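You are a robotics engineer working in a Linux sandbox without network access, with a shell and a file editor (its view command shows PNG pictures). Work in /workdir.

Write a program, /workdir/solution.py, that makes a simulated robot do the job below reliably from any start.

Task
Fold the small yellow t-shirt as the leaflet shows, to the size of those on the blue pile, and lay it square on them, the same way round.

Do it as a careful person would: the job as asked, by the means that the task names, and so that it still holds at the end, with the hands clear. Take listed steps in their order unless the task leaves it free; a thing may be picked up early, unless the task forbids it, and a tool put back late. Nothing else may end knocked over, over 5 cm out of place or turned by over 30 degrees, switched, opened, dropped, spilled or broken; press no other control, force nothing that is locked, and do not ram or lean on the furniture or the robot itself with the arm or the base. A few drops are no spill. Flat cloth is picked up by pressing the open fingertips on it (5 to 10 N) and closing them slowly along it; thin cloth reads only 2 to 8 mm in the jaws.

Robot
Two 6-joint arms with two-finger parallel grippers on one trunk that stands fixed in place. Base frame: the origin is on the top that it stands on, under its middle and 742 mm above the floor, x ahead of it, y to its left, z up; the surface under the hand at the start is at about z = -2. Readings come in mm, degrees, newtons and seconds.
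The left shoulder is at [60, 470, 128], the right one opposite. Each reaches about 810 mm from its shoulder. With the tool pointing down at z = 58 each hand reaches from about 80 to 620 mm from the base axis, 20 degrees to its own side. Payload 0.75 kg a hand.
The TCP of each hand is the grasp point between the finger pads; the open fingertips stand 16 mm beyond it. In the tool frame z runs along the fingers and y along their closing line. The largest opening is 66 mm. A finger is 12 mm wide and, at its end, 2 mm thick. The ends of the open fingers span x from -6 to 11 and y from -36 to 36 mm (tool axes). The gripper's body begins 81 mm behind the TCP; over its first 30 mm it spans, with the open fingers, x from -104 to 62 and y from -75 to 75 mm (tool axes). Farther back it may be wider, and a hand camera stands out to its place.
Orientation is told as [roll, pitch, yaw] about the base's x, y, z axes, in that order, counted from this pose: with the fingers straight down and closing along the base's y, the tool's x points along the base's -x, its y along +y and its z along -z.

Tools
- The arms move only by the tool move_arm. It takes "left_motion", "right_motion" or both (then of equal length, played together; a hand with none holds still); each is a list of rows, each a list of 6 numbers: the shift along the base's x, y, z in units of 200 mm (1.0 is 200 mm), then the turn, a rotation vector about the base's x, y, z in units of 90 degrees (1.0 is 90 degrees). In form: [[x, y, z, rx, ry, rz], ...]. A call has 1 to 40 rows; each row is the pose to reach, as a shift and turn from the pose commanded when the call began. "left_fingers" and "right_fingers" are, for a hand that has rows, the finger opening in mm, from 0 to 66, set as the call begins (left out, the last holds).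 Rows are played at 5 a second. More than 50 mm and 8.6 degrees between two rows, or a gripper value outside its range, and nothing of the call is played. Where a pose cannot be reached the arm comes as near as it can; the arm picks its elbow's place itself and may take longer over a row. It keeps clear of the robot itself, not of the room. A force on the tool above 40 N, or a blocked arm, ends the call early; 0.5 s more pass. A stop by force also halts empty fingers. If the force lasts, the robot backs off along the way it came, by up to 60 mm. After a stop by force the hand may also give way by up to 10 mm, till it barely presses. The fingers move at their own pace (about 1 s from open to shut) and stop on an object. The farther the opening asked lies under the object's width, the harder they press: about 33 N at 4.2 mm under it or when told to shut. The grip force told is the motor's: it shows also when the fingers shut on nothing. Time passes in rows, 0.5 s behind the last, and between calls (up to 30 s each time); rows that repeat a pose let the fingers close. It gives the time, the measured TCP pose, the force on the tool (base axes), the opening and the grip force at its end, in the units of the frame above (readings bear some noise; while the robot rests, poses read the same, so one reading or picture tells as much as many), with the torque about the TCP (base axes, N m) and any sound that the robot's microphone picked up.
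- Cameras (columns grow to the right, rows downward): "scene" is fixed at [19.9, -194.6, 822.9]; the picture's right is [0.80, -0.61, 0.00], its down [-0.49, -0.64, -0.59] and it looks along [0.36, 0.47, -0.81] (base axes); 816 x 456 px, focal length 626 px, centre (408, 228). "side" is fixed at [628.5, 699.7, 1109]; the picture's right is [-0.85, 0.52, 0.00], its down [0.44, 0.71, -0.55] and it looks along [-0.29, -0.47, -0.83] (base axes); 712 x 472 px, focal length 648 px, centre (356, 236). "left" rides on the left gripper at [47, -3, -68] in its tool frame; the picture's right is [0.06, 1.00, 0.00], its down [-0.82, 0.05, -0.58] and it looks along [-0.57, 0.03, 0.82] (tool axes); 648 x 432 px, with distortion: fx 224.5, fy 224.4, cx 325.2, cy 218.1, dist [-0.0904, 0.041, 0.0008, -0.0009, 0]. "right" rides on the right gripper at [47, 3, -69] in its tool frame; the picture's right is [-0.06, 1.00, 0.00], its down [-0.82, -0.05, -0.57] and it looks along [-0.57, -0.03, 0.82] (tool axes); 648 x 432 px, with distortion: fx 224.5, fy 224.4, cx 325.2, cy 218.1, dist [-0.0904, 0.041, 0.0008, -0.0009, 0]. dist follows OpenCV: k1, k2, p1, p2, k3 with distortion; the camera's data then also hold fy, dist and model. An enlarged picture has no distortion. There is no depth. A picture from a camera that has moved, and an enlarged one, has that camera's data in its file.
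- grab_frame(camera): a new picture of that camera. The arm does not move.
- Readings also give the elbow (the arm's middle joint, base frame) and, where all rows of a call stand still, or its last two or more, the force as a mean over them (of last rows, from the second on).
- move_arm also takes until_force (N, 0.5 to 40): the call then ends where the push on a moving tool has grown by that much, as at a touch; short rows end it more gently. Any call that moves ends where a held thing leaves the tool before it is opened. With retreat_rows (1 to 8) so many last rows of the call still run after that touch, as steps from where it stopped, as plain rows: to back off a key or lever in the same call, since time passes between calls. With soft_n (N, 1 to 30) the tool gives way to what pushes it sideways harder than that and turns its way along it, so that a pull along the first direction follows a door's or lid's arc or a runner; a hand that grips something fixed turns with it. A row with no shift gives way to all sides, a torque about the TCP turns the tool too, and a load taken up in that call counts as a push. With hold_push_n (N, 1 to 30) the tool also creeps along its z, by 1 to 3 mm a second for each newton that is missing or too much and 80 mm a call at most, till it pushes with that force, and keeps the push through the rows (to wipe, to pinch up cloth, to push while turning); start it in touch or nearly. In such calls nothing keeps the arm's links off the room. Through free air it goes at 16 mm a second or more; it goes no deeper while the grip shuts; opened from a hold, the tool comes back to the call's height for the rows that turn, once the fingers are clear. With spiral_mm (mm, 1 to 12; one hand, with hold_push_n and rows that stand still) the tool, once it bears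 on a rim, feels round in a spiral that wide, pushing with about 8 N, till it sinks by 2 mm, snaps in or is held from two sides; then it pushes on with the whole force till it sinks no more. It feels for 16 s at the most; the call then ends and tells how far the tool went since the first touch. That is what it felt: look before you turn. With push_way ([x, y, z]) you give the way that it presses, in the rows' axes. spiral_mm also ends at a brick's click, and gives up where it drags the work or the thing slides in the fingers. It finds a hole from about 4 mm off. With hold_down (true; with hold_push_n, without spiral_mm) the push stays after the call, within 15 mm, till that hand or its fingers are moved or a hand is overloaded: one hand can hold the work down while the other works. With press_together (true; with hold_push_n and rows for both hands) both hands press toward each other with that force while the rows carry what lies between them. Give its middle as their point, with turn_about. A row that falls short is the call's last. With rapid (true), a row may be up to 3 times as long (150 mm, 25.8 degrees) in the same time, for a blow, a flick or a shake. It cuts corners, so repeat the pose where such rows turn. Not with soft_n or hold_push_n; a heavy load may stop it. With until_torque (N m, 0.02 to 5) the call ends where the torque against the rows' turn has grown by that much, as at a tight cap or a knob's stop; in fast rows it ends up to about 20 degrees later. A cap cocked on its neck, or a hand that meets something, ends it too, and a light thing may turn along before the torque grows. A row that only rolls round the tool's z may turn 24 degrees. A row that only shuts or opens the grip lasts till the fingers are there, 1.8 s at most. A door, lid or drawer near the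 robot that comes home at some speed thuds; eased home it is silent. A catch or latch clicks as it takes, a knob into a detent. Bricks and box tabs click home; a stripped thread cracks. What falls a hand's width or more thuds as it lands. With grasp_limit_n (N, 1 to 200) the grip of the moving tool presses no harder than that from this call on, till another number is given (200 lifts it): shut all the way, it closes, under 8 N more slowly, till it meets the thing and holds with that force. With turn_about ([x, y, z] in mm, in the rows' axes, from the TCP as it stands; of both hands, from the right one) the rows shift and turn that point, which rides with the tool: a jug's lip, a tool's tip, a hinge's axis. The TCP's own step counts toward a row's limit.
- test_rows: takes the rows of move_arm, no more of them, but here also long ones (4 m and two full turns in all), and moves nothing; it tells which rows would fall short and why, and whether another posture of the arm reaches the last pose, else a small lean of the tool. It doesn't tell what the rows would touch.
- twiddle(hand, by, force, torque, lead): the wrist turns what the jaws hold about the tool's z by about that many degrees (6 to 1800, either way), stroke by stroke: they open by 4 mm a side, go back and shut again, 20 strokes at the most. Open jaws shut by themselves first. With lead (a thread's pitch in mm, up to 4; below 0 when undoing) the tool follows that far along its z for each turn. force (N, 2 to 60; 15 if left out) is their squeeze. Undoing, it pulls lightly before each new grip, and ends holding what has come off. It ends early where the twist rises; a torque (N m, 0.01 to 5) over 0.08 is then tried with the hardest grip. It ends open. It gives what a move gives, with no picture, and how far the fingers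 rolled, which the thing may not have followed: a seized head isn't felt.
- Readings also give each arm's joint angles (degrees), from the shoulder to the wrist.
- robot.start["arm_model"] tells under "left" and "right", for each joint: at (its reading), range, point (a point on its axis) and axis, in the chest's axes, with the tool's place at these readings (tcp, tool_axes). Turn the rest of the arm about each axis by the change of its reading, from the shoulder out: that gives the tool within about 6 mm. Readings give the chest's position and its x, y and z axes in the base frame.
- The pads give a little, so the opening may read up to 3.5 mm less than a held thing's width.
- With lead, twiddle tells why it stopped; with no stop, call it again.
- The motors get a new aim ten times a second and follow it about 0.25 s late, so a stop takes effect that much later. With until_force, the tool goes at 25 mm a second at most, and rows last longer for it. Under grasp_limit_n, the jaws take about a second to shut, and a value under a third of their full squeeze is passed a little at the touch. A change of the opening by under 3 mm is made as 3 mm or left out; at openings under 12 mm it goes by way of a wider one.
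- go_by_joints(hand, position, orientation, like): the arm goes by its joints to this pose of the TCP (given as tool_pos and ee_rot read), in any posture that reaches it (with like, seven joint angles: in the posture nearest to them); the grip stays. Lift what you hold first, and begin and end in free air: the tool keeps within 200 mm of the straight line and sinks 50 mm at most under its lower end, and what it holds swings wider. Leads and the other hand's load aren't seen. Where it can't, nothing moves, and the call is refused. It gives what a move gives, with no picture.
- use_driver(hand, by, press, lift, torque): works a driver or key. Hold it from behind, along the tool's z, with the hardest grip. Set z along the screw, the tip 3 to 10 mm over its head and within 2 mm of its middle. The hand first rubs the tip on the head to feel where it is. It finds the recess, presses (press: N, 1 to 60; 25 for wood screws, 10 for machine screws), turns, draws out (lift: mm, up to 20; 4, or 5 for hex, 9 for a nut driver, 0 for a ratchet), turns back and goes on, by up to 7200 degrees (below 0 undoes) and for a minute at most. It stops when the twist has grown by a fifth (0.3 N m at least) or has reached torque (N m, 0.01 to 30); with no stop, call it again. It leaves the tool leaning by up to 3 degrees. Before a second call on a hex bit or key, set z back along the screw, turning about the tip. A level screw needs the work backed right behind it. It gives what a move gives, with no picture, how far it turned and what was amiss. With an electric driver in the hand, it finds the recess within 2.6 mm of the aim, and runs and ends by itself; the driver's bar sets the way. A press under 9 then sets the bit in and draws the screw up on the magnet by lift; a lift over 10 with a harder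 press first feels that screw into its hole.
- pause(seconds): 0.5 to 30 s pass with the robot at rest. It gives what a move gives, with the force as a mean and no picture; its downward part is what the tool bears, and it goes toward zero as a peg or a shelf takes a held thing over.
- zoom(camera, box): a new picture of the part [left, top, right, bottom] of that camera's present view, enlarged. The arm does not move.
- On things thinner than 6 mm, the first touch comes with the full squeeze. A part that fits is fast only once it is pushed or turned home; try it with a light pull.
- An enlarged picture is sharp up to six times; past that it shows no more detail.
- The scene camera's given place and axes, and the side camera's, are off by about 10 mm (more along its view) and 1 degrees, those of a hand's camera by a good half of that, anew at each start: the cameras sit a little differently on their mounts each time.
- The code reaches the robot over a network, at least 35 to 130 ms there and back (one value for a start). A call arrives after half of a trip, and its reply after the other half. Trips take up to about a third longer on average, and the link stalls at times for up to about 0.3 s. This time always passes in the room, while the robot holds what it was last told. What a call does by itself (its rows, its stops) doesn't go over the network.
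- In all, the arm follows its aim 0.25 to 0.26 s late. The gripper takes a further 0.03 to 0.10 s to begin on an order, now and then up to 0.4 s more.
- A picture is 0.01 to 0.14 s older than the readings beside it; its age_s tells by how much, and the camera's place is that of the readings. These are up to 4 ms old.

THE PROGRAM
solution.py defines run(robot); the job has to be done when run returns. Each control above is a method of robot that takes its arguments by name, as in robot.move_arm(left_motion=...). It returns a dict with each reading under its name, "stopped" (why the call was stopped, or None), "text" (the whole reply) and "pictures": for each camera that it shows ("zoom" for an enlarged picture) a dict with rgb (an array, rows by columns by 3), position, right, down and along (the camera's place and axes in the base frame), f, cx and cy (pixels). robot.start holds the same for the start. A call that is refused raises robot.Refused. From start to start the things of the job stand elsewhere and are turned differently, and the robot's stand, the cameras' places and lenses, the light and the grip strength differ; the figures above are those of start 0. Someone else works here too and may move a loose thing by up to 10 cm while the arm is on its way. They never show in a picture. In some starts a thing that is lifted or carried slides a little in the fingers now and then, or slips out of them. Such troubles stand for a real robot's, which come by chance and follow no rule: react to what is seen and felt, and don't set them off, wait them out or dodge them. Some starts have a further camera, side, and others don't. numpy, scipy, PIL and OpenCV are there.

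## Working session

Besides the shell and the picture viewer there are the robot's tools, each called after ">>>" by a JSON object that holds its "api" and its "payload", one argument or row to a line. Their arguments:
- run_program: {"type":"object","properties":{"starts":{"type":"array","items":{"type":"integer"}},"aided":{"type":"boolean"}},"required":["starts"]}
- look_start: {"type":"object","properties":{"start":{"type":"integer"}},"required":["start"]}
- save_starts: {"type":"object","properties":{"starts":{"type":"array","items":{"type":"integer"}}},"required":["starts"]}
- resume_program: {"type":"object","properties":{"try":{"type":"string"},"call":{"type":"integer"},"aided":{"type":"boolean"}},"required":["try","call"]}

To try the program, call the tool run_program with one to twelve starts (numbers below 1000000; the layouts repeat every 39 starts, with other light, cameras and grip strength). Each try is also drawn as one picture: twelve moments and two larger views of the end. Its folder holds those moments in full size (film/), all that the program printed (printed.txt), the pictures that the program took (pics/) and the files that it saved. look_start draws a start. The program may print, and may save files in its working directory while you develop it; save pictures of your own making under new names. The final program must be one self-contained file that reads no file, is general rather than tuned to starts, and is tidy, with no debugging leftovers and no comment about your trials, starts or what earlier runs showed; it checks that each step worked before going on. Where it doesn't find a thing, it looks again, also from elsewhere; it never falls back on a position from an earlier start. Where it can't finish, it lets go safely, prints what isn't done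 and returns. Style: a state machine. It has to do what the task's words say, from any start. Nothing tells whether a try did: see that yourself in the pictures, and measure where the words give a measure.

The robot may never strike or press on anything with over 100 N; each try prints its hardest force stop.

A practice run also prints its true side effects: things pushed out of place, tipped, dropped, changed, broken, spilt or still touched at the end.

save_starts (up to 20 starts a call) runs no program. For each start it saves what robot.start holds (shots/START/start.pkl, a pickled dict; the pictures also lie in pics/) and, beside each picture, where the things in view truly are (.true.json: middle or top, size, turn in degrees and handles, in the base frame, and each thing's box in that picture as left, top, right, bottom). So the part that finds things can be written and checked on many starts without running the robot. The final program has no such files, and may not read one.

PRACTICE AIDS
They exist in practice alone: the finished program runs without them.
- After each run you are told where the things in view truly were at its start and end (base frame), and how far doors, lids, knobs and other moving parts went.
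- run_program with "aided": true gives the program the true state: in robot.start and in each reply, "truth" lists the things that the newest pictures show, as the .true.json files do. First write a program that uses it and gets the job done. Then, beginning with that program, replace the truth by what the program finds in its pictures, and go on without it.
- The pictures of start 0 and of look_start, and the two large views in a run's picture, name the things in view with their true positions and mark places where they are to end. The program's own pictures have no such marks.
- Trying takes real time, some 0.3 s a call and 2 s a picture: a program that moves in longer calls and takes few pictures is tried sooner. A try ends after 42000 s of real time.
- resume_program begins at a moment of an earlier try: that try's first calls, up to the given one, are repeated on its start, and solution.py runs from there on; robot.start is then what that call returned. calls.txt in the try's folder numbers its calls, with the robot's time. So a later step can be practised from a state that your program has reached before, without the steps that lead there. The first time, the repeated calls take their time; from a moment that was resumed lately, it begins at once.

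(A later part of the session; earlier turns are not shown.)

```bash
cd /workdir && ls && wc -l src/*.py exp/*.py && cat src/80_job.py
```

```text
dev.py
ed.py
exp
fake.py
geo.py
mk.sh
mont.py
pics
rowm.py
runs
shots
solution.py
src
start0
tr.py
v
    61 src/10_head.py
    88 src/20_kin.py
   123 src/30_view.py
   135 src/40_calib.py
   150 src/45_plan.py
    81 src/50_arms.py
   112 src/60_cloth.py
    75 src/65_room.py
   136 src/70_hands.py
    75 src/75_places.py
   395 src/80_job.py
    54 exp/ba.py
    22 exp/ba2.py
    23 exp/ba3.py
    64 exp/base.py
    18 exp/c1.py
   113 exp/common.py
    14 exp/devjob.py
    36 exp/devtail.py
    11 exp/e1.py
    48 exp/e2.py
    45 exp/e3.py
    98 exp/e4.py
    10 exp/e5.py
    16 exp/e6.py
    78 exp/e7.py
     9 exp/fing.py
    28 exp/fit.py
    16 exp/k1.py
    31 exp/lag.py
    12 exp/sph.py
    14 exp/st1.py
     7 exp/t1.py
    17 exp/t2.py
     8 exp/t3.py
    13 exp/t4.py
    19 exp/t5.py
  2255 total

# ---------------------------------------------------------------- the job

# The left hand's poses for the first look (the right's are mirrored): place, yaw, lean and its bearing.
FIRST_LOOKS = [((230, 250, 380), 0, 0, 0), ((290, 230, 330), 70, 10, 0), ((185, 235, 330), -60, 3, 0),
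               ((220, 170, 280), -110, 10, 0), ((200, 200, 300), 0, 18, 90), ((170, 190, 280), 110, 10, 0),
               ((200, 190, 200), 30, 20, 0), ((230, 190, 300), 0, -12, 0)]
MOST_ROUNDS = 12

Sight = namedtuple("Sight", "cloth image views")
Grasp = namedtuple("Grasp", "point ridge")


def first_possible(attempt, options):
    """What the attempt gives for the first of the options that the arms can do."""
    for option in options:
        try:
            return attempt(option)
        except NoWay:
            continue
    raise NoWay("the arms can do it in none of the ways")


def abreast(middle, across, gap, z, ridges, strict, lean=(0.0, 0.0)):
    """Stops for two hands that hold an edge between them; across is the bearing from right to left."""
    return {hand: Stop(at_height(middle + SIDE[hand] * gap / 2 * heading(across), z),
                       ridges[hand] + across, strict, False, lean) for hand in HANDS}


def by_hand(stops):
    return {hand: [pair[hand] for pair in stops] for hand in stops[0]}


def leftward(v):
    """The bearing of the line from the right hand to the left, counted so that it passes through +y."""
    return np.pi / 2 + wrap(bearing(v) - np.pi / 2)


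class Job:
    """The state machine. Each state is a method that does one step, checks it and names the next state."""

    def __init__(self, robot):
        self.robot, self.hands = robot, Hands(robot)
        self.planner, self.arms = self.hands.planner, self.hands.arms
        self.leaflet = self.leaflet_home = self.pile = self.sight = self.hem = None
        self.pile_top, self.far_edge, self.rounds = 0.0, 600.0, 0
        self.room, self.places = None, {}
        self.last_held, self.tail = [], None
        self.undone = "the shirt is not spread out"

    def run(self):
        state = self.look_around
        while state:
            try:
                state = state()
            except (Trouble, self.robot.Refused) as trouble:
                state = self.recover(state, trouble)

    # ------------------------------------------------------------ getting to know the table

    def look_from(self, looks, take):
        views = []
        for point, yaw, lean, toward in looks:
            ways = {}
            for hand in HANDS:
                place = np.multiply(point, [1, SIDE[hand], 1])
                outward = azimuth(hand, place)
                axes = tool_axes(outward + SIDE[hand] * yaw * DEG, lean * DEG, outward + SIDE[hand] * toward * DEG)
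                ways[hand] = [inverse(hand, place, axes)]
            self.hands.go(ways, OPEN, step=80)
            views += [take(hand) for hand in HANDS]
        return views

    def look_around(self):
        """Calibrates the hands' cameras, and finds the leaflet, the pile and the table."""
        hands = self.hands
        views = self.look_from(FIRST_LOOKS, self.arms.view)
        for hand in HANDS:
            own = [view for view in views if view.hand == hand]
            hands.fingers[hand], hands.white[hand] = finger_mask(own), table_white(own)
            for view in own:
                view.clear, view.white = ~grown(hands.fingers[hand], 3), hands.white[hand]
        errors, points = calibrate(views, hands.fingers)
        if len(points) < 50:
            raise Trouble("the pictures do not agree")
        self.arms.errors = errors
        for view in views:
            view.correct(errors[view.hand])
        self.pile = find_pile(views, 30.0)
        self.pile_top = self.pile and height_of(self.pile, points)
        if self.pile_top is None:
            raise Trouble("the pile is not found")
        self.set_leaflet(find_leaflet(points, 0.0))
        self.look_at_pile()
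        self.feel_table(is_yellow(mosaic(views, ROOM, 10.0)))
        self.set_leaflet(find_leaflet(points, self.planner.table))
        if self.leaflet is None:
            self.far_edge = find_far_edge(views, self.planner.table)
        return self.make_room

    def set_leaflet(self, frame):
        """Without a leaflet ahead, the hands keep out of the unseen room behind the robot."""
        self.leaflet = frame
        self.planner.things["leaflet"] = (leaflet_box(frame, self.planner.table) if frame else
                                          Box(np.array([-300, 0, 120]), np.eye(3), (200, 400, 150)))

    def look_at_pile(self):
        for _ in range(3):
            middle = at_height(self.pile.frame.place((self.pile.length / 2, 0)), self.pile_top)
            hand = "left" if middle[1] > 0 else "right"
            view = first_possible(lambda yaw: self.look_down(hand, middle, 430, yaw),
                                  self.pile.frame.angle + np.pi / 2 * np.array([1, -1, 0, 2]))
            pile = find_pile([view], self.pile_top) or find_pile(self.look_from(FIRST_LOOKS[:4], self.hands.view),
                                                                 self.pile_top)
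            if pile is None:
                continue
            moved, self.pile = norm(pile.frame.origin - self.pile.frame.origin), pile
            self.planner.things["pile"] = pile_box(pile, self.planner.table, self.pile_top + 5)
            if moved < 25 and pile.dent < 15:
                return
        raise Trouble("the pile is not found")

    def look_down(self, hand, target, distance, yaw):
        self.hands.travel({hand: [looking(hand, target, distance, yaw)], OTHER[hand]: [parked(OTHER[hand])]}, OPEN)
        return self.hands.view(hand)

    def feel_table(self, shirt):
        """Each hand touches the bare table at a free spot."""
        room = Places(self.planner, 370)
        free = np.minimum.reduce([room.tall, room.low + 30, ROOM.cell * ndimage.distance_transform_edt(~shirt) + 30])
        ways = {}
        for hand in HANDS:
            score = np.minimum(free, 90) - 0.1 * norm(ROOM.xy - [260, SIDE[hand] * 190])
            spot = ROOM.xy.reshape(-1, 2)[np.argmax(score - 100 * (SIDE[hand] * ROOM.xy[..., 1] < 110))]
            ways[hand] = [Stop(at_height(spot, 8.0), azimuth(hand, spot), 1.0, True)]
        self.hands.press({hand: path[0] for hand, path in self.hands.plan_anew(ways, 30)[0].items()}, 30)
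        self.hands.level = {hand: self.hands.tips(hand)[2] for hand in HANDS}
        self.planner.table = np.mean(list(self.hands.level.values()))
        self.hands.nudge(dict.fromkeys(HANDS, 80 * UP))

    def choose_places(self):
        self.room = Places(self.planner, self.far_edge)
        self.places = {"rope": self.room.for_rope(), "spread": self.room.for_spread(),
                       "flat": self.room.for_flat(self.pile.frame.angle + np.pi)}

    def make_room(self):
        """Sets the leaflet back for the time being if the shirt could not lie flat before it."""
        self.choose_places()
        if self.leaflet and self.places["flat"][0].cost > 1.0:
            ends = self.leaflet.place(both_sides((0, CARD_HALF_WIDTH)))
            if ends[:, 0].min() < 490:
                self.leaflet_home = self.leaflet_home or self.leaflet
                self.slide_leaflet(Frame((515, self.leaflet.origin[1]), 0.0))
                self.choose_places()
        return self.assess

    def look_at_leaflet(self):
        views = []
        for looks in ([FIRST_LOOKS[4], FIRST_LOOKS[6], FIRST_LOOKS[7]], FIRST_LOOKS[:3]):
            views += self.look_from(looks, self.hands.view)
            frame = find_leaflet(points_in_space(views), self.planner.table)
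            if frame:
                return self.set_leaflet(frame)
        raise Trouble("the leaflet is not found")

    def slide_leaflet(self, goal):
        """Takes the leaflet by its two side edges and slides it there, or as far as it goes lightly."""
        frames = [Frame(x[:2], x[2]) for x in np.linspace([*self.leaflet.origin, self.leaflet.angle],
                                                          [*goal.origin, goal.angle], 5)]

        def way(hand, dip, skew, roll):
            finger = turn([0, 0, SIDE[hand] * skew]) @ [0, -SIDE[hand] * np.cos(dip), -np.sin(dip)]
            side = roll * unit(np.cross([1, 0, 0], finger))
            tool = np.column_stack([side, np.cross(finger, side), finger])
            path = []
            for frame, back in [(frames[0], 95), *((frame, 0) for frame in frames), (frames[-1], 70)]:
                card = spin(2, frame.angle) @ spin(1, CARD_LEAN)
                point = card @ ([0, SIDE[hand] * (CARD_HALF_WIDTH - 32), 105] - back * finger)
                path.append(inverse(hand, at_height(frame.origin, self.planner.table) + point, card @ tool))
            path = np.array(path)
            gap = self.planner.clearance(hand, body(hand, path[:1], 50)).min()
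            return (min(joint_room(path).min(), 0.2) - 0.3 * skew - 0.02 * max(0, 10 - gap)
                    - 0.1 * abs(np.diff(path, axis=0)).max()), path

        paths = {hand: max((way(hand, dip * DEG, skew * DEG, roll) for dip in (22, 32) for skew in (0, 8, 16, 24)
                            for roll in (1, -1)), key=lambda found: found[0])[1] for hand in HANDS}
        paths = {hand: np.clip(path, JOINT_LOW, JOINT_HIGH) for hand, path in paths.items()}
        self.hands.travel({hand: [shifted(hand, path[0], [-90, 0, 70]), path[0]] for hand, path in paths.items()}, 56)
        try:
            self.hands.go({hand: path[1:2] for hand, path in paths.items()}, step=20)
            self.hands.nudge(dict.fromkeys(HANDS, 0), 0, grasp_limit_n=14)
            self.hands.go({hand: path[2:-1] for hand, path in paths.items()}, step=20, until_force=13)
        finally:
            self.hands.nudge(dict.fromkeys(HANDS, 0), 50, grasp_limit_n=200)
            self.hands.go({hand: [shifted(hand, self.arms.joints(hand), extra - 75 * self.arms.aim(hand)[1][:, 2])
                                  for extra in ([0, 0, 0], [-100, 0, 80])] for hand in HANDS})
        self.hands.travel({hand: [parked(hand)] for hand in HANDS}, OPEN)
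        self.look_at_leaflet()

    # ------------------------------------------------------------ spreading the shirt out

    def look(self, height=4.0):
        """The shirt from above, looked for to the sides as well if it is not in the middle."""
        middle = self.places["flat"][0].frame.place((SHIRT_LENGTH / 2, 0))
        views = []
        for x, y in (np.clip(middle, [200, -110], [280, 110]), (200, -170), (200, 170)):
            self.hands.travel({hand: [looking(hand, np.array([x, y + SIDE[hand] * 115, 0]), 440,
                                              -SIDE[hand] * np.pi / 2)] for hand in HANDS}, OPEN)
            views += [self.hands.view(hand) for hand in HANDS]
            image = mosaic(views, MAP, self.planner.table + height)
            mask = self.shirt_in(image)
            cut_off = (grown(mask, 3) & (image.max(2) == 0)).sum() > 30
            if mask.sum() > 4000 and not (cut_off and len(views) < 6):
                self.sight = Sight(Outline(MAP, mask), image, views)
                return self.sight.cloth
        raise Trouble("the shirt is not found")

    def shirt_in(self, image):
        mask = is_yellow(image)
        if self.leaflet:
            mask &= self.leaflet.local(MAP.xy)[..., 0] < np.where(
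                abs(self.leaflet.local(MAP.xy)[..., 1]) < 1.3 * CARD_HALF_WIDTH, 70, 999)
        return ndimage.binary_fill_holes(largest_part(grown(grown(mask, -1), 1)))

    def print_shows(self):
        inner = grown(self.sight.cloth.mask, -4)
        foreign = ~is_yellow(self.sight.image) & (self.sight.image[..., 2] > 0.22)
        return grown(inner & foreign, -1).sum() > 25

    def assess(self):
        """Looks at how the shirt lies and chooses the step that opens it further."""
        self.rounds += 1
        if self.rounds > MOST_ROUNDS:
            return self.finish
        self.undone = "the shirt is not spread out"
        cloth = self.look()
        self.hem, likeness = find_hem(cloth)
        if likeness > 0.72 and cloth.area > 85000:
            return self.fold_sides if self.lies_flat(likeness) else self.lay_by_hem
        return self.spread if self.far_pairs() else self.string_out

    def lies_flat(self, likeness):
        cloth = self.sight.cloth
        u, v = self.hem.local(cloth.rim).T
        shoulders = cloth.depth(self.hem.place(both_sides(along_polyline(HALF_BODY[1:], 15))))
        return (likeness > 0.8 and not self.print_shows() and u.max() > SHIRT_LENGTH - 30
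                and shoulders.min() > -35 and min(v.max(), -v.min()) > HALF_HEM + 18)

    def on_cloth(self, hand, grasp, strict=1.0, lean=(0.0, 0.0), thickness=0.0):
        """The stop at which the hand pinches there, on whatever the cloth lies on."""
        z = self.hands.level[hand]
        for box in [self.planner.things["pile"], *(box for box in ROBOT_PARTS if box.half[2] < 20)]:
            if box_distance(box, at_height(grasp.point, box.middle[2])) < 8:
                z = box.middle[2] + box.half[2]
        return Stop(at_height(grasp.point, z + thickness), grasp.ridge, strict, True, lean)

    def corners(self):
        """A grasp just inside each corner of the outline, with how blunt and hemmed in that corner is."""
        cloth, found = self.sight.cloth, []
        for tip, share in cloth.tips():
            inward = cloth.inward(tip)[0]
            point = tip + 14 * inward
            crowded = max(0.0, 25 - ROOM.sample(np.minimum(self.room.tall, self.room.low), point))
            found.append((Grasp(point, bearing(inward)), 150 * share + min(2 * crowded, 80)))
        return found

    def far_pairs(self):
        """Pairs of corners so far apart that they are ends of the shirt, other than those last held."""
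        pairs = []
        for (a, cost_a), (b, cost_b) in itertools.permutations(self.corners(), 2):
            span = norm(a.point - b.point)
            again = sum(min(norm(a.point - held), norm(b.point - held)) < 70 for held in self.last_held) == 2
            if span > 375 and not again and unit(a.point - b.point)[1] > -0.2:
                pairs.append((cost_a + cost_b - span - 20 * unit(a.point - b.point)[1], {"left": a, "right": b}))
        return [pair for _, pair in sorted(pairs, key=lambda found: found[0])]

    def rope_stops(self, hand, start, ridge, place):
        """Lifts the shirt clear from the start and draws it out along the table."""
        side = place.left * SIDE[hand]
        top, end = at_height(place.frame.place((0, -190 * side)), 520), at_height(place.frame.place((0, 215 * side)), 50)
        self.last_held, self.tail = [], top[:2]
        return [Stop(point, ridge, 0.02) for point in [*between(start, top, 7), *between(top, end, 9)]]

    def string_out(self):
        """Hangs the shirt from one corner and lays it down lengthwise, so that its far end comes out."""
        middle, tail = self.sight.cloth.points.mean(0), self.tail
        corners = sorted(self.corners(), key=lambda corner: corner[1] + (
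            -norm(corner[0].point - middle) if tail is None else norm(corner[0].point - tail)))
        first = "left" if self.pile.frame.origin[1] < 0 else "right"

        def plan(option):
            (grasp, _), hand, place = option
            down = self.on_cloth(hand, grasp, 0.5)
            above = down.point + 70 * UP
            stops = [down, Stop(above, grasp.ridge, 0.5), *self.rope_stops(hand, above, grasp.ridge, place)]
            return self.hands.plan_anew({hand: stops}, 36)[0]

        paths = first_possible(plan, itertools.product(corners, (first, OTHER[first]), self.places["rope"][:3]))
        self.hands.go(self.hands.pinch(paths, 36), step=70)
        self.hands.let_go(paths)
        return self.assess

    def lay_stops(self, place, ridges, gap, depth, inset):
        """Lowers the hanging shirt so that it trails behind the hands and ends flat at the place."""
        frame, table = place.frame, self.planner.table
        track = [(depth + 12, depth + 25), *np.linspace((depth, depth - 20), (inset + 30, 24), 9), (inset, 9)]
        return [abreast(frame.place((u, 0)), leftward(place.left * frame.across), gap, table + z, ridges,
                        0.1 if z > 150 else 1.0) for u, z in track]

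    def plan_lift(self, grasps, opening, place, gaps, depth, inset, lean=(0.0, 0.0)):
        """Plans the whole of picking up two corners, drawing them apart and laying the shirt at the place."""
        line = grasps["left"].point - grasps["right"].point
        start = np.r_[grasps["right"].point + line / 2, leftward(line), min(gaps[0], norm(line)), 70]
        end = np.r_[place.frame.place((depth + 12, 0)), leftward(place.left * place.frame.across), gaps[0], depth + 25]
        ridges = {hand: grasps[hand].ridge - start[2] for hand in HANDS}
        stops = [{hand: self.on_cloth(hand, grasps[hand], 1.0, lean) for hand in HANDS}]
        stops += [abreast(x[:2], *x[2:], ridges, 0.1) for x in np.linspace(start, end, 7)]
        stops += self.lay_stops(place, ridges, gaps[1], depth, inset)
        paths = self.hands.plan_anew(by_hand(stops), opening)[0]
        return {hand: path[:9] for hand, path in paths.items()}, ridges, place

    def lift_and_lay(self, plan, opening, most_gap, depth, inset):
        paths, ridges, place = plan
        paths = self.hands.pinch(paths, opening)
        self.hands.go({hand: [*path[:-1], 0.85 * path[-2] + 0.15 * path[-1]] for hand, path in paths.items()}, step=70)
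        self.hands.draw_apart({hand: path[-1] for hand, path in paths.items()})
        gap = min(self.hands.gap() + 2, most_gap)
        self.hands.go(self.hands.plan_on(by_hand(self.lay_stops(place, ridges, gap, depth, inset))), step=60)
        self.last_held = [self.hands.tips(hand)[:2] for hand in HANDS]
        self.tail = place.frame.place((depth + 100, 0))
        self.hands.let_go(HANDS)
        return self.assess

    def spread(self):
        """Hangs the shirt between two far corners and lays it down broadside."""
        def plan(option):
            grasps, place = option
            span = norm(grasps["left"].point - grasps["right"].point)
            return self.plan_lift(grasps, 36, place, (min(span - 15, 420), 470), 310, 0)

        try:
            found = first_possible(plan, itertools.product(self.far_pairs()[:4], self.places["spread"][:4]))
        except NoWay:
            return self.string_out
        return self.lift_and_lay(found, 36, 470, 310, 0)

    def lay_by_hem(self):
        """Hangs the shirt from the hem's corners and lays it flat, face down."""
        flip = -1 if self.print_shows() else 1
        inset, side_inset, slant, opening, gap, lean = self.hem_grasp()

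        def plan(option):
            place, left = option
            if left * self.hem.across[1] < -0.45:
                raise NoWay("the arms would cross")
            grasps = {hand: Grasp(self.hem.place((inset, sign * (HALF_HEM - side_inset))), self.hem.angle + sign * slant)
                      for hand, sign in (("left", left), ("right", -left))}
            return self.plan_lift(grasps, opening, place, (gap - 25, gap), SHIRT_LENGTH - 10, inset, lean * self.hem.along)

        places = self.places["flat"]
        final = [(place, place.left * flip) for place in places[:8] if place.cost < places[0].cost + 2]
        halfway = [(place, left) for place in places if abs(place.frame.across[0]) > 0.95 for left in (1, -1)]
        try:
            found = first_possible(plan, final + halfway)
        except NoWay:
            return self.string_out
        return self.lift_and_lay(found, opening, gap, SHIRT_LENGTH - 10, inset)

    # ------------------------------------------------------------ ending

    def recover(self, state, trouble):
        """Puts down whatever is held and gets the hands clear, so that the job can go on from a new look."""
        print("%s: %s" % (state.__name__, str(trouble)[:60]))
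        hands = self.hands
        try:
            holders = sorted((hand for hand in hands.holding if self.arms.opening(hand) >= 0.5),
                             key=lambda hand: SIDE[hand] * self.pile.frame.origin[1])[:1]
            hands.holding = set(holders)
            hands.let_go([hand for hand in HANDS if hand not in holders])
            for hand in holders:
                hands.travel({OTHER[hand]: [parked(OTHER[hand])]})
                hands.go(first_possible(lambda place: hands.plan_on(
                    {hand: self.rope_stops(hand, hands.tips(hand) + 30 * UP, 0.0, place)}), self.places["rope"][:4]), step=70)
                hands.let_go([hand])
        except (Trouble, self.robot.Refused):
            hands.holding = set()
            self.arms.play({hand: [shifted(hand, self.arms.joints(hand), 40 * UP)] for hand in HANDS}, 30)
        return self.assess if self.places else None

    def finish(self):
        if self.leaflet_home:
            self.look_at_leaflet()
            self.slide_leaflet(self.leaflet_home)
        self.hands.travel({hand: [parked(hand)] for hand in HANDS}, OPEN)
```

```bash
cd /workdir && cat src/70_hands.py src/75_places.py
```

```text
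# ---------------------------------------------------------------- what the hands can do

def shifted(hand, q, shift):
    point, axes = forward(hand, q)
    return np.clip(inverse(hand, point + shift, axes), JOINT_LOW, JOINT_HIGH)


def parked(hand):
    return inverse(hand, np.array([280, SIDE[hand] * 420, 260.0]), tool_axes(-SIDE[hand] * 0.3))


def looking(hand, target, distance, yaw):
    """Joints with which the hand's camera has the target in the middle of its clear view."""
    for lean in sorted(np.arange(-30, 60, 3) * DEG, key=abs):
        axes = tool_axes(yaw, lean, azimuth(hand, target))
        q = inverse(hand, target - axes @ ([47, 0, -84] + distance * np.array([-0.14, 0, 0.99])), axes)
        if joint_room(q) > 0.08:
            return q
    raise NoWay("the camera cannot be brought there")


def give(hand, point):
    """How far the soft arm has to aim beyond a surface to press on it with about 8 N."""
    return norm(point[:2] - SHOULDER[hand][:2]) / 48


def between(first, last, count):
    return np.linspace(first, last, count + 1)[1:]


class Hands:
    """Travels, looks, pinches cloth, carries it and lets it go."""

    def __init__(self, robot):
        self.arms, self.planner = Arms(robot), Planner()
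        self.holding, self.level, self.fingers, self.white = set(), {}, {}, {}

    def joints(self):
        return {hand: self.arms.joints(hand) for hand in HANDS}

    def tips(self, hand):
        return self.arms.pose(hand)[0]

    def go(self, paths, fingers=None, **options):
        """Plays joint paths; returns whether they ended at the force asked for."""
        fault = self.arms.play(paths, fingers, **options)
        if fault and ("until_force" not in options or "left the tool" in fault or "reach" in fault):
            raise Trouble(fault)
        for hand in self.holding:
            if self.arms.opening(hand) < 0.5:
                raise Trouble("the %s hand holds nothing" % hand)
        return bool(fault)

    def nudge(self, shifts, fingers=None, **options):
        return self.go({hand: [shifted(hand, self.arms.joints(hand), shift)]
                        for hand, shift in shifts.items()}, fingers, **options)

    def travel(self, ways, fingers=None):
        """Takes empty hands through free air to the first joints of their ways, and on along these."""
        start = self.joints()
        paths = self.planner.free_way(start, {**start, **{hand: way[0] for hand, way in ways.items()}},
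                                      dict.fromkeys(HANDS, OPEN))
        self.go({hand: [*paths[hand][1:], *way[1:]] for hand, way in ways.items()}, fingers, step=90)

    def plan_on(self, ways):
        now = self.joints()
        return self.planner.plan(ways, now, {hand: now[hand] for hand in HANDS if hand not in ways})[0]

    def plan_anew(self, ways, opening):
        return self.planner.plan(ways, {}, {hand: parked(hand) for hand in HANDS if hand not in ways}, opening)

    def view(self, hand):
        view = self.arms.view(hand)
        view.clear, view.white = ~grown(self.fingers[hand], 4), self.white[hand]
        return view

    def hover(self, postures, opening):
        """Brings hands above these postures, parks an idle one, and gives what each lags by."""
        ways = {hand: [parked(hand)] * 2 for hand in HANDS if hand not in self.holding}
        ways.update({hand: [shifted(hand, q, height * UP) for height in (80, 35)] for hand, q in postures.items()})
        self.travel(ways, dict.fromkeys(postures, opening))
        return {hand: (forward(hand, q)[0] - self.tips(hand)) * [1, 1, 0] for hand, q in postures.items()}

    def press(self, postures, opening):
        """Sets the open fingertips down at these postures till they press with 5 N or a little more."""
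        lag = self.hover(postures, opening)
        depth = {hand: give(hand, self.tips(hand)) for hand in postures}
        self.go({hand: [shifted(hand, q, lag[hand] + z * UP) for z in (18, 8, 2, -0.6 * depth[hand])]
                 for hand, q in postures.items()})
        for _ in range(12):
            light = [hand for hand in postures if self.arms.force(hand)[2] < 5]
            if not light:
                return
            self.nudge({hand: -(1 + 0.3 * depth[hand]) * UP for hand in light})
        raise Trouble("the fingers feel nothing under them")

    def pinch(self, paths, opening):
        """Pinches up cloth at the beginning of the paths; gives the rest of them."""
        self.press({hand: path[0] for hand, path in paths.items()}, opening)
        self.holding |= set(paths)
        fault = self.arms.play({hand: [self.arms.joints(hand)] for hand in paths}, 0, hold_push_n=5)
        if fault:
            self.nudge(dict.fromkeys(paths, 0), 0)
        for hand in [] if fault else paths:
            self.arms.pressed(hand, give(hand, self.tips(hand)))
        if min(map(self.arms.opening, paths)) < 0.5:
            self.let_go(paths)
            raise Trouble("the pinch caught nothing")
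        return {hand: path[1:] for hand, path in paths.items()}

    def settle(self, goals):
        """Makes up for what the soft arms have fallen short of these places by."""
        misses = {hand: (goal - self.tips(hand)) * [1, 1, 0.6] for hand, goal in goals.items()}
        if max(map(norm, misses.values())) > 3:
            self.nudge(misses)

    def let_go(self, hands, opening=30.0):
        self.holding -= set(hands)
        self.nudge(dict.fromkeys(hands, 0), opening)
        self.go({hand: [shifted(hand, self.arms.joints(hand), rise * unit(UP - self.arms.aim(hand)[1][:, 2]))
                        for rise in (20, 65)] for hand in hands})

    def gap(self):
        return norm(self.tips("left") - self.tips("right"))

    def draw_apart(self, postures):
        """Goes toward these postures till the cloth between the hands is taut."""
        for _ in range(3):
            if not self.go({hand: [q] for hand, q in postures.items()}, step=12, until_force=5.5):
                return
            apart = unit(self.tips("left") - self.tips("right"))
            self.nudge({hand: SIDE[hand] * 6 * apart for hand in HANDS})
            if (self.arms.force("right") - self.arms.force("left")) @ apart > 9:
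                return


# ---------------------------------------------------------------- where there is room for the shirt

# A place for the shirt: the frame at the middle of the edge that the hands hold, pointing into the
# cloth, the sign of v on the left hand's side, and how awkward the place is.
Place = namedtuple("Place", "frame left cost")
ROOM = Grid((-200, -700), (700, 700), 4.0)


def both_sides(half):
    half = np.atleast_2d(half)
    return np.r_[half, half * [1, -1]]


def free_room(boxes, table):
    """For each cell of the room's map, how far it is from where the boxes stand on the table."""
    points = at_height(ROOM.xy, table + 6)
    distance = np.minimum.reduce([box_distance(box, points) for box in boxes])
    return np.maximum(distance, 0) - ROOM.cell * ndimage.distance_transform_edt(distance <= 0)


class Places:
    """Weighs all the ways in which the shirt could lie on the table."""

    def __init__(self, planner, far_edge):
        self.origins = Grid((0, -280), (530, 290), 12.0).xy.reshape(-1, 1, 2)
        plates = [box for box in ROBOT_PARTS if box.half[2] < 20]
        tall = [box for box in ROBOT_PARTS if box.half[2] >= 20] + list(planner.things.values())
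        self.tall = np.minimum(free_room(tall, planner.table), ROOM.xy[..., 0] + 80)
        self.low = np.minimum(free_room(plates, planner.table), far_edge - ROOM.xy[..., 0])

    def best(self, body, sleeves, pinches, held, turning=lambda angle: 0.0):
        """Places from good to bad, for a shirt with these rims and places to pinch and to hold high."""
        places, body = [], np.concatenate([body, *(body[::2] * [1, share] for share in (0.15, 0.45, 0.72))])
        for angle in np.arange(0, 360, 7.5) * DEG:
            turned = Frame((0, 0), angle)

            def short(field, points, margin):
                cells = np.clip((self.origins + turned.place(points) - ROOM.low) / ROOM.cell + 0.5,
                                0, np.subtract(ROOM.shape, 1)).astype(int)
                return np.maximum(0, margin - field[cells[..., 0], cells[..., 1]].min(1))

            def stretch(left, points, near, far):
                reach = np.concatenate([
                    norm(self.origins + turned.place(np.multiply(points, [1, left * SIDE[hand]]))
                         - SHOULDER[hand][:2]) for hand in HANDS], 1)
                return np.maximum(0, near - reach.min(1)) + np.maximum(0, reach.max(1) - far) / 2

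            cost = (turning(angle) + (short(self.tall, both_sides(body), 18) / 16) ** 2
                    + (short(self.tall, both_sides(sleeves), 10) / 30) ** 2
                    + (short(self.low, both_sides(body), 0) / 60) ** 2
                    + (short(self.tall, both_sides(pinches), 45) / 20) ** 2
                    + (short(self.low, both_sides(pinches), 35) / 20) ** 2)
            for left in (1, -1):
                if left * turned.across[1] < -0.01:
                    continue
                total = (cost + 0.5 * turned.across[0] ** 2 + (stretch(left, pinches, 195, 630) / 40) ** 2
                         + (stretch(left, held, 220, 620) / 35) ** 2 + (self.origins[:, 0, 1] / 700) ** 2)
                k = total.argmin()
                places.append(Place(Frame(self.origins[k, 0], angle), left, total[k]))
        return sorted(places, key=lambda place: place.cost)

    def for_rope(self):
        rim = along_polyline([(-85, 0), (-85, 200), (0, 225), (85, 200), (85, 0)], 25)
        return self.best(rim, rim[:1], [(-40, 205), (40, 205)], [(0, 0)])

    def for_spread(self):
        body = along_polyline([(-10, 0), (-10, 160), (310, 160), (310, 0)], 25)
        return self.best(body, [(0, 250), (80, 205)], [(0, 235), (300, 148)], [(290, 235)])

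    def for_flat(self, collar):
        body = along_polyline([(0, 0), *HALF_BODY, (SHIRT_LENGTH, 0)], 25)
        return self.best(body, along_polyline(SLEEVE, 25), [(8, 145), CUFF - [0, 12]], [(SHIRT_LENGTH, 145)],
                         lambda angle: (wrap(angle - collar) / 1.5) ** 2)
```

```bash
cd /workdir && cat src/10_head.py src/20_kin.py src/45_plan.py src/50_arms.py
```

```text
"""Folds the yellow t-shirt as the leaflet shows and lays it on the blue pile.

Lengths are in mm and in the base frame, angles in radians unless a name says otherwise.
A pose is a pair (point between the fingertips, tool axes as columns).
"""
import itertools
from collections import namedtuple

import cv2
import numpy as np
from scipy import ndimage
from scipy.optimize import least_squares
from scipy.spatial.transform import Rotation
from scipy.stats import theilslopes

HANDS = ("left", "right")
OTHER = {"left": "right", "right": "left"}
SIDE = {"left": 1.0, "right": -1.0}
UP = np.array([0.0, 0.0, 1.0])
DEG = np.pi / 180


# ---------------------------------------------------------------- small geometry

def norm(v):
    return np.linalg.norm(v, axis=-1)


def unit(v):
    v = np.asarray(v, float)
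    return v / (norm(v)[..., None] + 1e-12)


def heading(angle):
    return np.array([np.cos(angle), np.sin(angle)])


def bearing(v):
    return np.arctan2(v[1], v[0])


def normal(v):
    return np.array([-v[1], v[0]])


def wrap(angle):
    return (angle + np.pi) % (2 * np.pi) - np.pi


def at_height(xy, z):
    xy = np.asarray(xy, float)[..., :2]
    return np.concatenate([xy, np.broadcast_to(z, xy.shape[:-1])[..., None]], -1)


def turn(vector):
    return Rotation.from_rotvec(vector).as_matrix()


def turn_between(first, second):
    return Rotation.from_matrix(second @ np.swapaxes(first, -1, -2)).as_rotvec()


# ---------------------------------------------------------------- the arms' geometry

SHOULDER = {hand: np.array([60.0, 470.0 * SIDE[hand], 128.0]) for hand in HANDS}
UPPER_ARM, FOREARM, WRIST_TO_TIP, TCP_TO_TIP = 305.9, 300.0, 216.0, 16.0
JOINT_LOW = np.array([-170, -88, 14, -165, 8, -168]) * DEG
JOINT_HIGH = np.array([170, 79, 162, 165, 123, 168]) * DEG
FINGERS_DOWN = np.diag([-1.0, 1.0, -1.0])
OPEN = 66.0


def spin(axis, angle):
    """Turns (one or many) about the x, y or z axis, given as 0, 1 or 2."""
    one, two = (axis + 1) % 3, (axis + 2) % 3
    matrix = np.zeros(np.shape(angle) + (3, 3))
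    matrix[..., axis, axis] = 1
    matrix[..., one, one] = matrix[..., two, two] = np.cos(angle)
    matrix[..., two, one], matrix[..., one, two] = np.sin(angle), -np.sin(angle)
    return matrix


def tool_axes(yaw, lean=0.0, toward=0.0):
    """Fingers down at this yaw, then leaned so that they point toward that bearing."""
    return spin(2, toward) @ spin(1, -lean) @ spin(2, yaw - toward) @ FINGERS_DOWN


def links(hand, q):
    """Elbow, wrist and tool axes for the joints q: swivel, shoulder, elbow, roll, pitch, roll."""
    q = np.moveaxis(q, -1, 0)
    upper = spin(2, q[0]) @ spin(1, q[1])
    fore = upper @ spin(1, q[2])
    elbow = SHOULDER[hand] + UPPER_ARM * upper[..., 2]
    return elbow, elbow + FOREARM * fore[..., 2], fore @ spin(2, q[3]) @ spin(1, q[4]) @ spin(2, q[5])


def forward(hand, q):
    _, wrist, axes = links(hand, q)
    return wrist + WRIST_TO_TIP * axes[..., 2], axes


def inverse(hand, point, axes):
    """Joint angles (elbow up) for one pose or many; out of reach the elbow comes out straight."""
    w = point - WRIST_TO_TIP * axes[..., 2] - SHOULDER[hand]
    swivel = np.arctan2(w[..., 1], w[..., 0])
    bend = (norm(w) ** 2 - UPPER_ARM ** 2 - FOREARM ** 2) / (2 * UPPER_ARM * FOREARM)
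    elbow = np.arccos(np.clip(bend, -1, 1))
    shoulder = (np.arctan2(norm(w[..., :2]), w[..., 2])
                - np.arctan2(FOREARM * np.sin(elbow), UPPER_ARM + FOREARM * np.cos(elbow)))
    m = spin(1, -shoulder - elbow) @ spin(2, -swivel) @ axes
    return np.stack([swivel, shoulder, elbow, np.arctan2(m[..., 1, 2], m[..., 0, 2]),
                     np.arccos(np.clip(m[..., 2, 2], -1, 1)),
                     np.arctan2(m[..., 2, 1], -m[..., 2, 0])], -1)


def azimuth(hand, point):
    return bearing(np.asarray(point)[:2] - SHOULDER[hand][:2])


def read_pose(reply, hand):
    axes = Rotation.from_euler("xyz", reply[hand + "_ee_rot"], degrees=True).as_matrix() @ FINGERS_DOWN
    return np.array(reply[hand + "_tool_pos"]) + TCP_TO_TIP * axes[:, 2], axes



# Balls that cover the gripper: x, y, z from the fingertips' middle, share of the opening in y, radius.
GRIPPER = np.array([[2, 3, -10, 0.5, 9], [2, -3, -10, -0.5, 9], [0, 7, -42, 0.5, 16],
                    [0, -7, -42, -0.5, 16], [0, 10, -80, 0.5, 24], [0, -10, -80, -0.5, 24],
                    [0, 52, -110, 0, 30], [0, -52, -110, 0, 30], [47, 0, -92, 0, 22],
                    [-82, 10, -125, 0, 33], [-82, -10, -125, 0, 33], [-40, 0, -150, 0, 26],
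                    [0, 0, -150, 0, 42], [0, 0, -216, 0, 42]])
ALONG_LINK = np.array([0.0, 0.2, 0.4, 0.6, 0.8])[:, None]
RADII = np.r_[GRIPPER[:, 4], [40] * 9]


def body(hand, q, opening):
    """Middles of the balls that cover the gripper, the forearm and the upper arm."""
    elbow, wrist, axes = links(hand, q)
    elbow, wrist = elbow[..., None, :], wrist[..., None, :]
    local = GRIPPER[:, :3] + np.outer(GRIPPER[:, 3], [0, opening, 0]) + WRIST_TO_TIP * UP
    return np.concatenate([wrist + local @ np.swapaxes(axes, -1, -2), elbow + ALONG_LINK * (wrist - elbow),
                           elbow + ALONG_LINK[1:] * (SHOULDER[hand] - elbow)], -2)


def gap_between(balls, others):
    """The least distance between two arms' balls (one set or many)."""
    squares = ((balls ** 2).sum(-1)[..., None] + (others ** 2).sum(-1)[..., None, :]
               - 2 * balls @ np.swapaxes(others, -1, -2))
    return (np.sqrt(np.maximum(squares, 0)) - RADII[:, None] - RADII).min((-2, -1))


# ---------------------------------------------------------------- planning the hands' ways

class Trouble(Exception):
    """A step did not go as planned."""


class NoWay(Trouble):
    """The arms cannot do this without leaving their reach or touching something."""


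Box = namedtuple("Box", "middle axes half")
ROBOT_PARTS = [Box(np.array([0, 0, 40.0]), spin(2, angle), (48, 22, 50))
               for angle in np.arange(4) * np.pi / 4]
ROBOT_PARTS += [Box(np.array([-115, 0, 460.0]), spin(1, -0.29), (32, 36, 400))]
ROBOT_PARTS += [Box(np.array([0, 472 * side, 0]), np.eye(3), (160, 110, 18)) for side in (1, -1)]
ROBOT_PARTS += [Box(np.array([0, 472 * side, 0]), np.eye(3), (135, 72, 160)) for side in (1, -1)]

# A stop on a hand's way: the fingertips' place, the yaw wanted there (up to half turns), how much
# that yaw matters, whether both fingertips have to be level, and the lean wanted (a level vector).
Stop = namedtuple("Stop", "point yaw strict level lean", defaults=(1.0, False, (0.0, 0.0)))

TURNS, LEANS, LEAN_WAYS = np.array(
    [(yaw * DEG, lean * DEG, way) for yaw in range(0, 360, 15)
     for lean in (0, 10, 20, 28, 36, 44, 54, 66, 80, 95) for way in range(5 if lean else 1)]).T


def box_distance(box, points):
    outside = abs((points - box.middle) @ box.axes) - box.half
    return norm(np.maximum(outside, 0)) + np.minimum(outside.max(-1), 0)


def joint_room(q):
    """How far the joints are from their limits, and the elbow from sticking out over the robot's side."""
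    elbow_in = 0.2 + np.sin(q[..., 1]) * abs(np.sin(q[..., 0]))
    return np.minimum(np.minimum(q - JOINT_LOW, JOINT_HIGH - q).min(-1), elbow_in)


def crowding(gap):
    return np.maximum(0, 1 - gap / 22) ** 2 + 50 * (gap < 2)


class Planner:
    """Chooses the tools' axes along the fingertips' ways, clear of the room and of each other."""

    def __init__(self):
        self.table, self.things = 0.0, {}

    def clearance(self, hand, balls):
        balls, radii = balls[..., :-4, :], RADII[:-4]
        soft = balls[..., 2] - self.table + 8
        hard = np.full(soft.shape, np.inf)
        low, high = balls.reshape(-1, 3).min(0), balls.reshape(-1, 3).max(0)
        for name, box in [*enumerate(ROBOT_PARTS), *self.things.items()]:
            if box_distance(box, (low + high) / 2) > norm(high - low) / 2 + 70:
                continue
            if name == "pile":
                soft = np.minimum(soft, box_distance(box, balls))
            else:
                hard = np.minimum(hard, box_distance(box, balls))
        soft[..., :2] += 25
        return (np.minimum(soft, hard) - radii).min(-1)

    def choices(self, hand, stop, opening, most=220):
        """The joints, balls, costs and half turns of the best postures at a stop."""
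        yaw, outward = stop.yaw + TURNS, azimuth(hand, stop.point)
        toward = np.choose(LEAN_WAYS.astype(int), [yaw, yaw + np.pi, outward, outward + 0.7, outward - 0.7])
        axes = tool_axes(yaw, LEANS, toward)
        q = inverse(hand, stop.point, axes)
        room = joint_room(q)
        if stop.level:
            above = inverse(hand, stop.point + 50 * UP, axes)
            usable = (LEAN_WAYS < 2) & (LEANS < 45 * DEG) & (abs(above - q).max(-1) < 0.8)
            room = np.where(usable, np.minimum(room, joint_room(above)), -1)
        cost = (stop.strict * (wrap(2 * TURNS) / 2) ** 2 + 0.6 * norm((LEANS * heading(toward)).T - stop.lean) ** 2
                + np.maximum(0, 1 - room / 0.12) ** 2 + 0.03 * q[:, 3] ** 2)
        best = np.flatnonzero(room > 0)
        best = best[np.argsort(cost[best])[:2 * most]]
        if len(best) == 0:
            raise NoWay("out of the %s hand's reach" % hand)
        balls = body(hand, q[best], opening)
        cost = cost[best] + crowding(self.clearance(hand, balls))
        kept = np.argsort(cost)[:most]
        return q[best[kept]], balls[kept], cost[kept], np.cos(TURNS[best[kept]] + 0.01) < 0

    @staticmethod
    def cheapest(choices, others, start):
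        """The cost, joints and balls of the smoothest cheap chain through the choices."""
        total, before, trail = np.zeros(1), None if start is None else start[None], []
        for k, (q, balls, cost, half_turn) in enumerate(choices):
            if others is not None:
                cost = cost + crowding(gap_between(balls, others[k]))
            change = total[None] + (0 if before is None else ((q[:, None] - before) ** 2).sum(-1) ** 1.5)
            if k:
                change = change + 4 * (half_turn[:, None] != choices[k - 1][3])
            trail.append(np.broadcast_to(change.argmin(1), len(q)))
            total, before = cost + change.min(1), q
        picks = [total.argmin()]
        for back in trail[:0:-1]:
            picks.insert(0, back[picks[0]])
        return total.min(), *(np.array([c[part][k] for c, k in zip(choices, picks)]) for part in (0, 1))

    def plan(self, ways, starts, standing, opening=40.0):
        """Joint paths through the stops of one or both hands, and their cost for each stop.

        starts holds the joints of hands that go on from where they are; standing those of a hand at rest.
        """
        choices = {hand: [self.choices(hand, stop, opening) for stop in way] for hand, way in ways.items()}
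        best = (np.inf, None)
        for first in ways:
            second, count = OTHER[first], len(ways[first])
            others = [body(second, standing[second], OPEN)] * count if second in standing else None
            paths, costs = {}, {}
            for hand in [first, second, first] if second in ways else [first]:
                costs[hand], paths[hand], others = self.cheapest(choices[hand], others, starts.get(hand))
            best = min(best, (sum(costs.values()), paths), key=lambda found: found[0])
        if best[0] > 50 + count:
            raise NoWay("no room for the hands")
        return best[1], best[0] / count

    def free_way(self, start, end, opening):
        """Joint paths for both hands from start to end on which they touch nothing."""
        def gaps(paths):
            balls = {hand: body(hand, np.linspace(path[:-1], path[1:], 10), opening[hand])
                     for hand, path in paths.items()}
            return np.array([gap_between(*balls.values()).min()]
                            + [self.clearance(hand, balls[hand] - 25 * UP).min() for hand in HANDS])

        def raised(q):
            return np.r_[q[0], max(q[1] - 0.35, -1.0), q[2:]]

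        def drawn_in(q):
            return np.r_[q[0], -0.6, 1.7, q[3:]]

        def detours(a, b):
            if a is b:
                return [[a] * 4]
            return [np.linspace(a, b, 4), [a, raised(a), raised(b), b], [a, a, a, b], [a, b, b, b],
                    [a, drawn_in(a), drawn_in(b), b]]

        wanted = np.minimum(14, np.minimum(*(gaps({hand: np.array([q[hand]] * 2) for hand in HANDS})
                                             for q in (start, end))) - 3)
        options = sorted(itertools.product(*(enumerate(detours(start[hand], end[hand])) for hand in HANDS)),
                         key=lambda pair: pair[0][0] + pair[1][0])
        for pair in options:
            paths = {hand: np.array(path) for hand, (_, path) in zip(HANDS, pair)}
            if (gaps(paths) >= wanted).all():
                return paths
        raise NoWay("no free way")

# ---------------------------------------------------------------- moving the arms

def in_rows(paths, step, swing):
    """Poses along the hands' joint paths of equal length, no farther apart than step and swing."""
    rows = {hand: [] for hand in paths}
    for k in range(1, max(map(len, paths.values()))):
        for count in itertools.count(2):
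            parts = {hand: forward(hand, np.linspace(path[k - 1], path[k], count))
                     for hand, path in paths.items()}
            if all(norm(np.diff(points, axis=0)).max() <= step
                   and norm(turn_between(axes[:-1], axes[1:])).max() <= swing
                   for points, axes in parts.values()):
                break
        for hand, (points, axes) in parts.items():
            rows[hand] += zip(points[1:], axes[1:])
    return rows


class Arms:
    """Moves the hands to true poses, allowing for the offsets of the joints' readings."""

    def __init__(self, robot):
        self.robot, self.reply = robot, robot.start
        self.errors = {hand: np.zeros(len(ERROR_SPREAD)) for hand in HANDS}
        self.command = {hand: read_pose(self.reply, hand) for hand in HANDS}

    def joints(self, hand):
        return inverse(hand, *self.command[hand]) + self.errors[hand][:6]

    def aim(self, hand):
        return forward(hand, self.joints(hand))

    def pose(self, hand):
        return forward(hand, inverse(hand, *read_pose(self.reply, hand)) + self.errors[hand][:6])

    def force(self, hand):
        return np.array(self.reply[hand + "_ft_force"])

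    def opening(self, hand):
        return self.reply[hand + "_gripper_width"]

    def play(self, paths, fingers=None, step=45.0, **options):
        """Plays a joint path for each hand named; returns None, or why it ended early."""
        rapid = step > 48
        paths = {hand: np.array([self.joints(hand), *path]) - self.errors[hand][:6]
                 for hand, path in paths.items()}
        rows = in_rows(paths, step, (20 if rapid else 8.3) * DEG)
        if rapid:
            options["rapid"] = True
        for hand in rows:
            width = fingers.get(hand) if isinstance(fingers, dict) else fingers
            if width is not None:
                options[hand + "_fingers"] = float(width)
        for begin in range(0, max(map(len, rows.values())), 40):
            for hand, path in rows.items():
                point, axes = self.command[hand]
                options[hand + "_motion"] = [
                    np.r_[(p - point - TCP_TO_TIP * (a - axes)[:, 2]) / 200,
                          turn_between(axes, a) / (90 * DEG)].tolist()
                    for p, a in path[begin:begin + 40]]
            self.reply = self.robot.move_arm(**options)
            fault = self.reply["stopped"] or next(
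                (line for line in self.reply["text"].splitlines() if "out of reach" in line), None)
            for hand, path in rows.items():
                self.command[hand] = read_pose(self.reply, hand) if fault else path[:begin + 40][-1]
            if fault:
                return fault
        return None

    def pressed(self, hand, depth):
        """After the hand has crept to a force: its command lies about this far beyond where it stands."""
        point, axes = self.command[hand]
        beyond = (point - read_pose(self.reply, hand)[0]) @ axes[:, 2]
        self.command[hand] = point + (depth - beyond) * axes[:, 2], axes

    def view(self, hand):
        view = View(hand, self.robot.grab_frame(camera=hand)["pictures"][hand], self.reply)
        view.correct(self.errors[hand])
        return view
```

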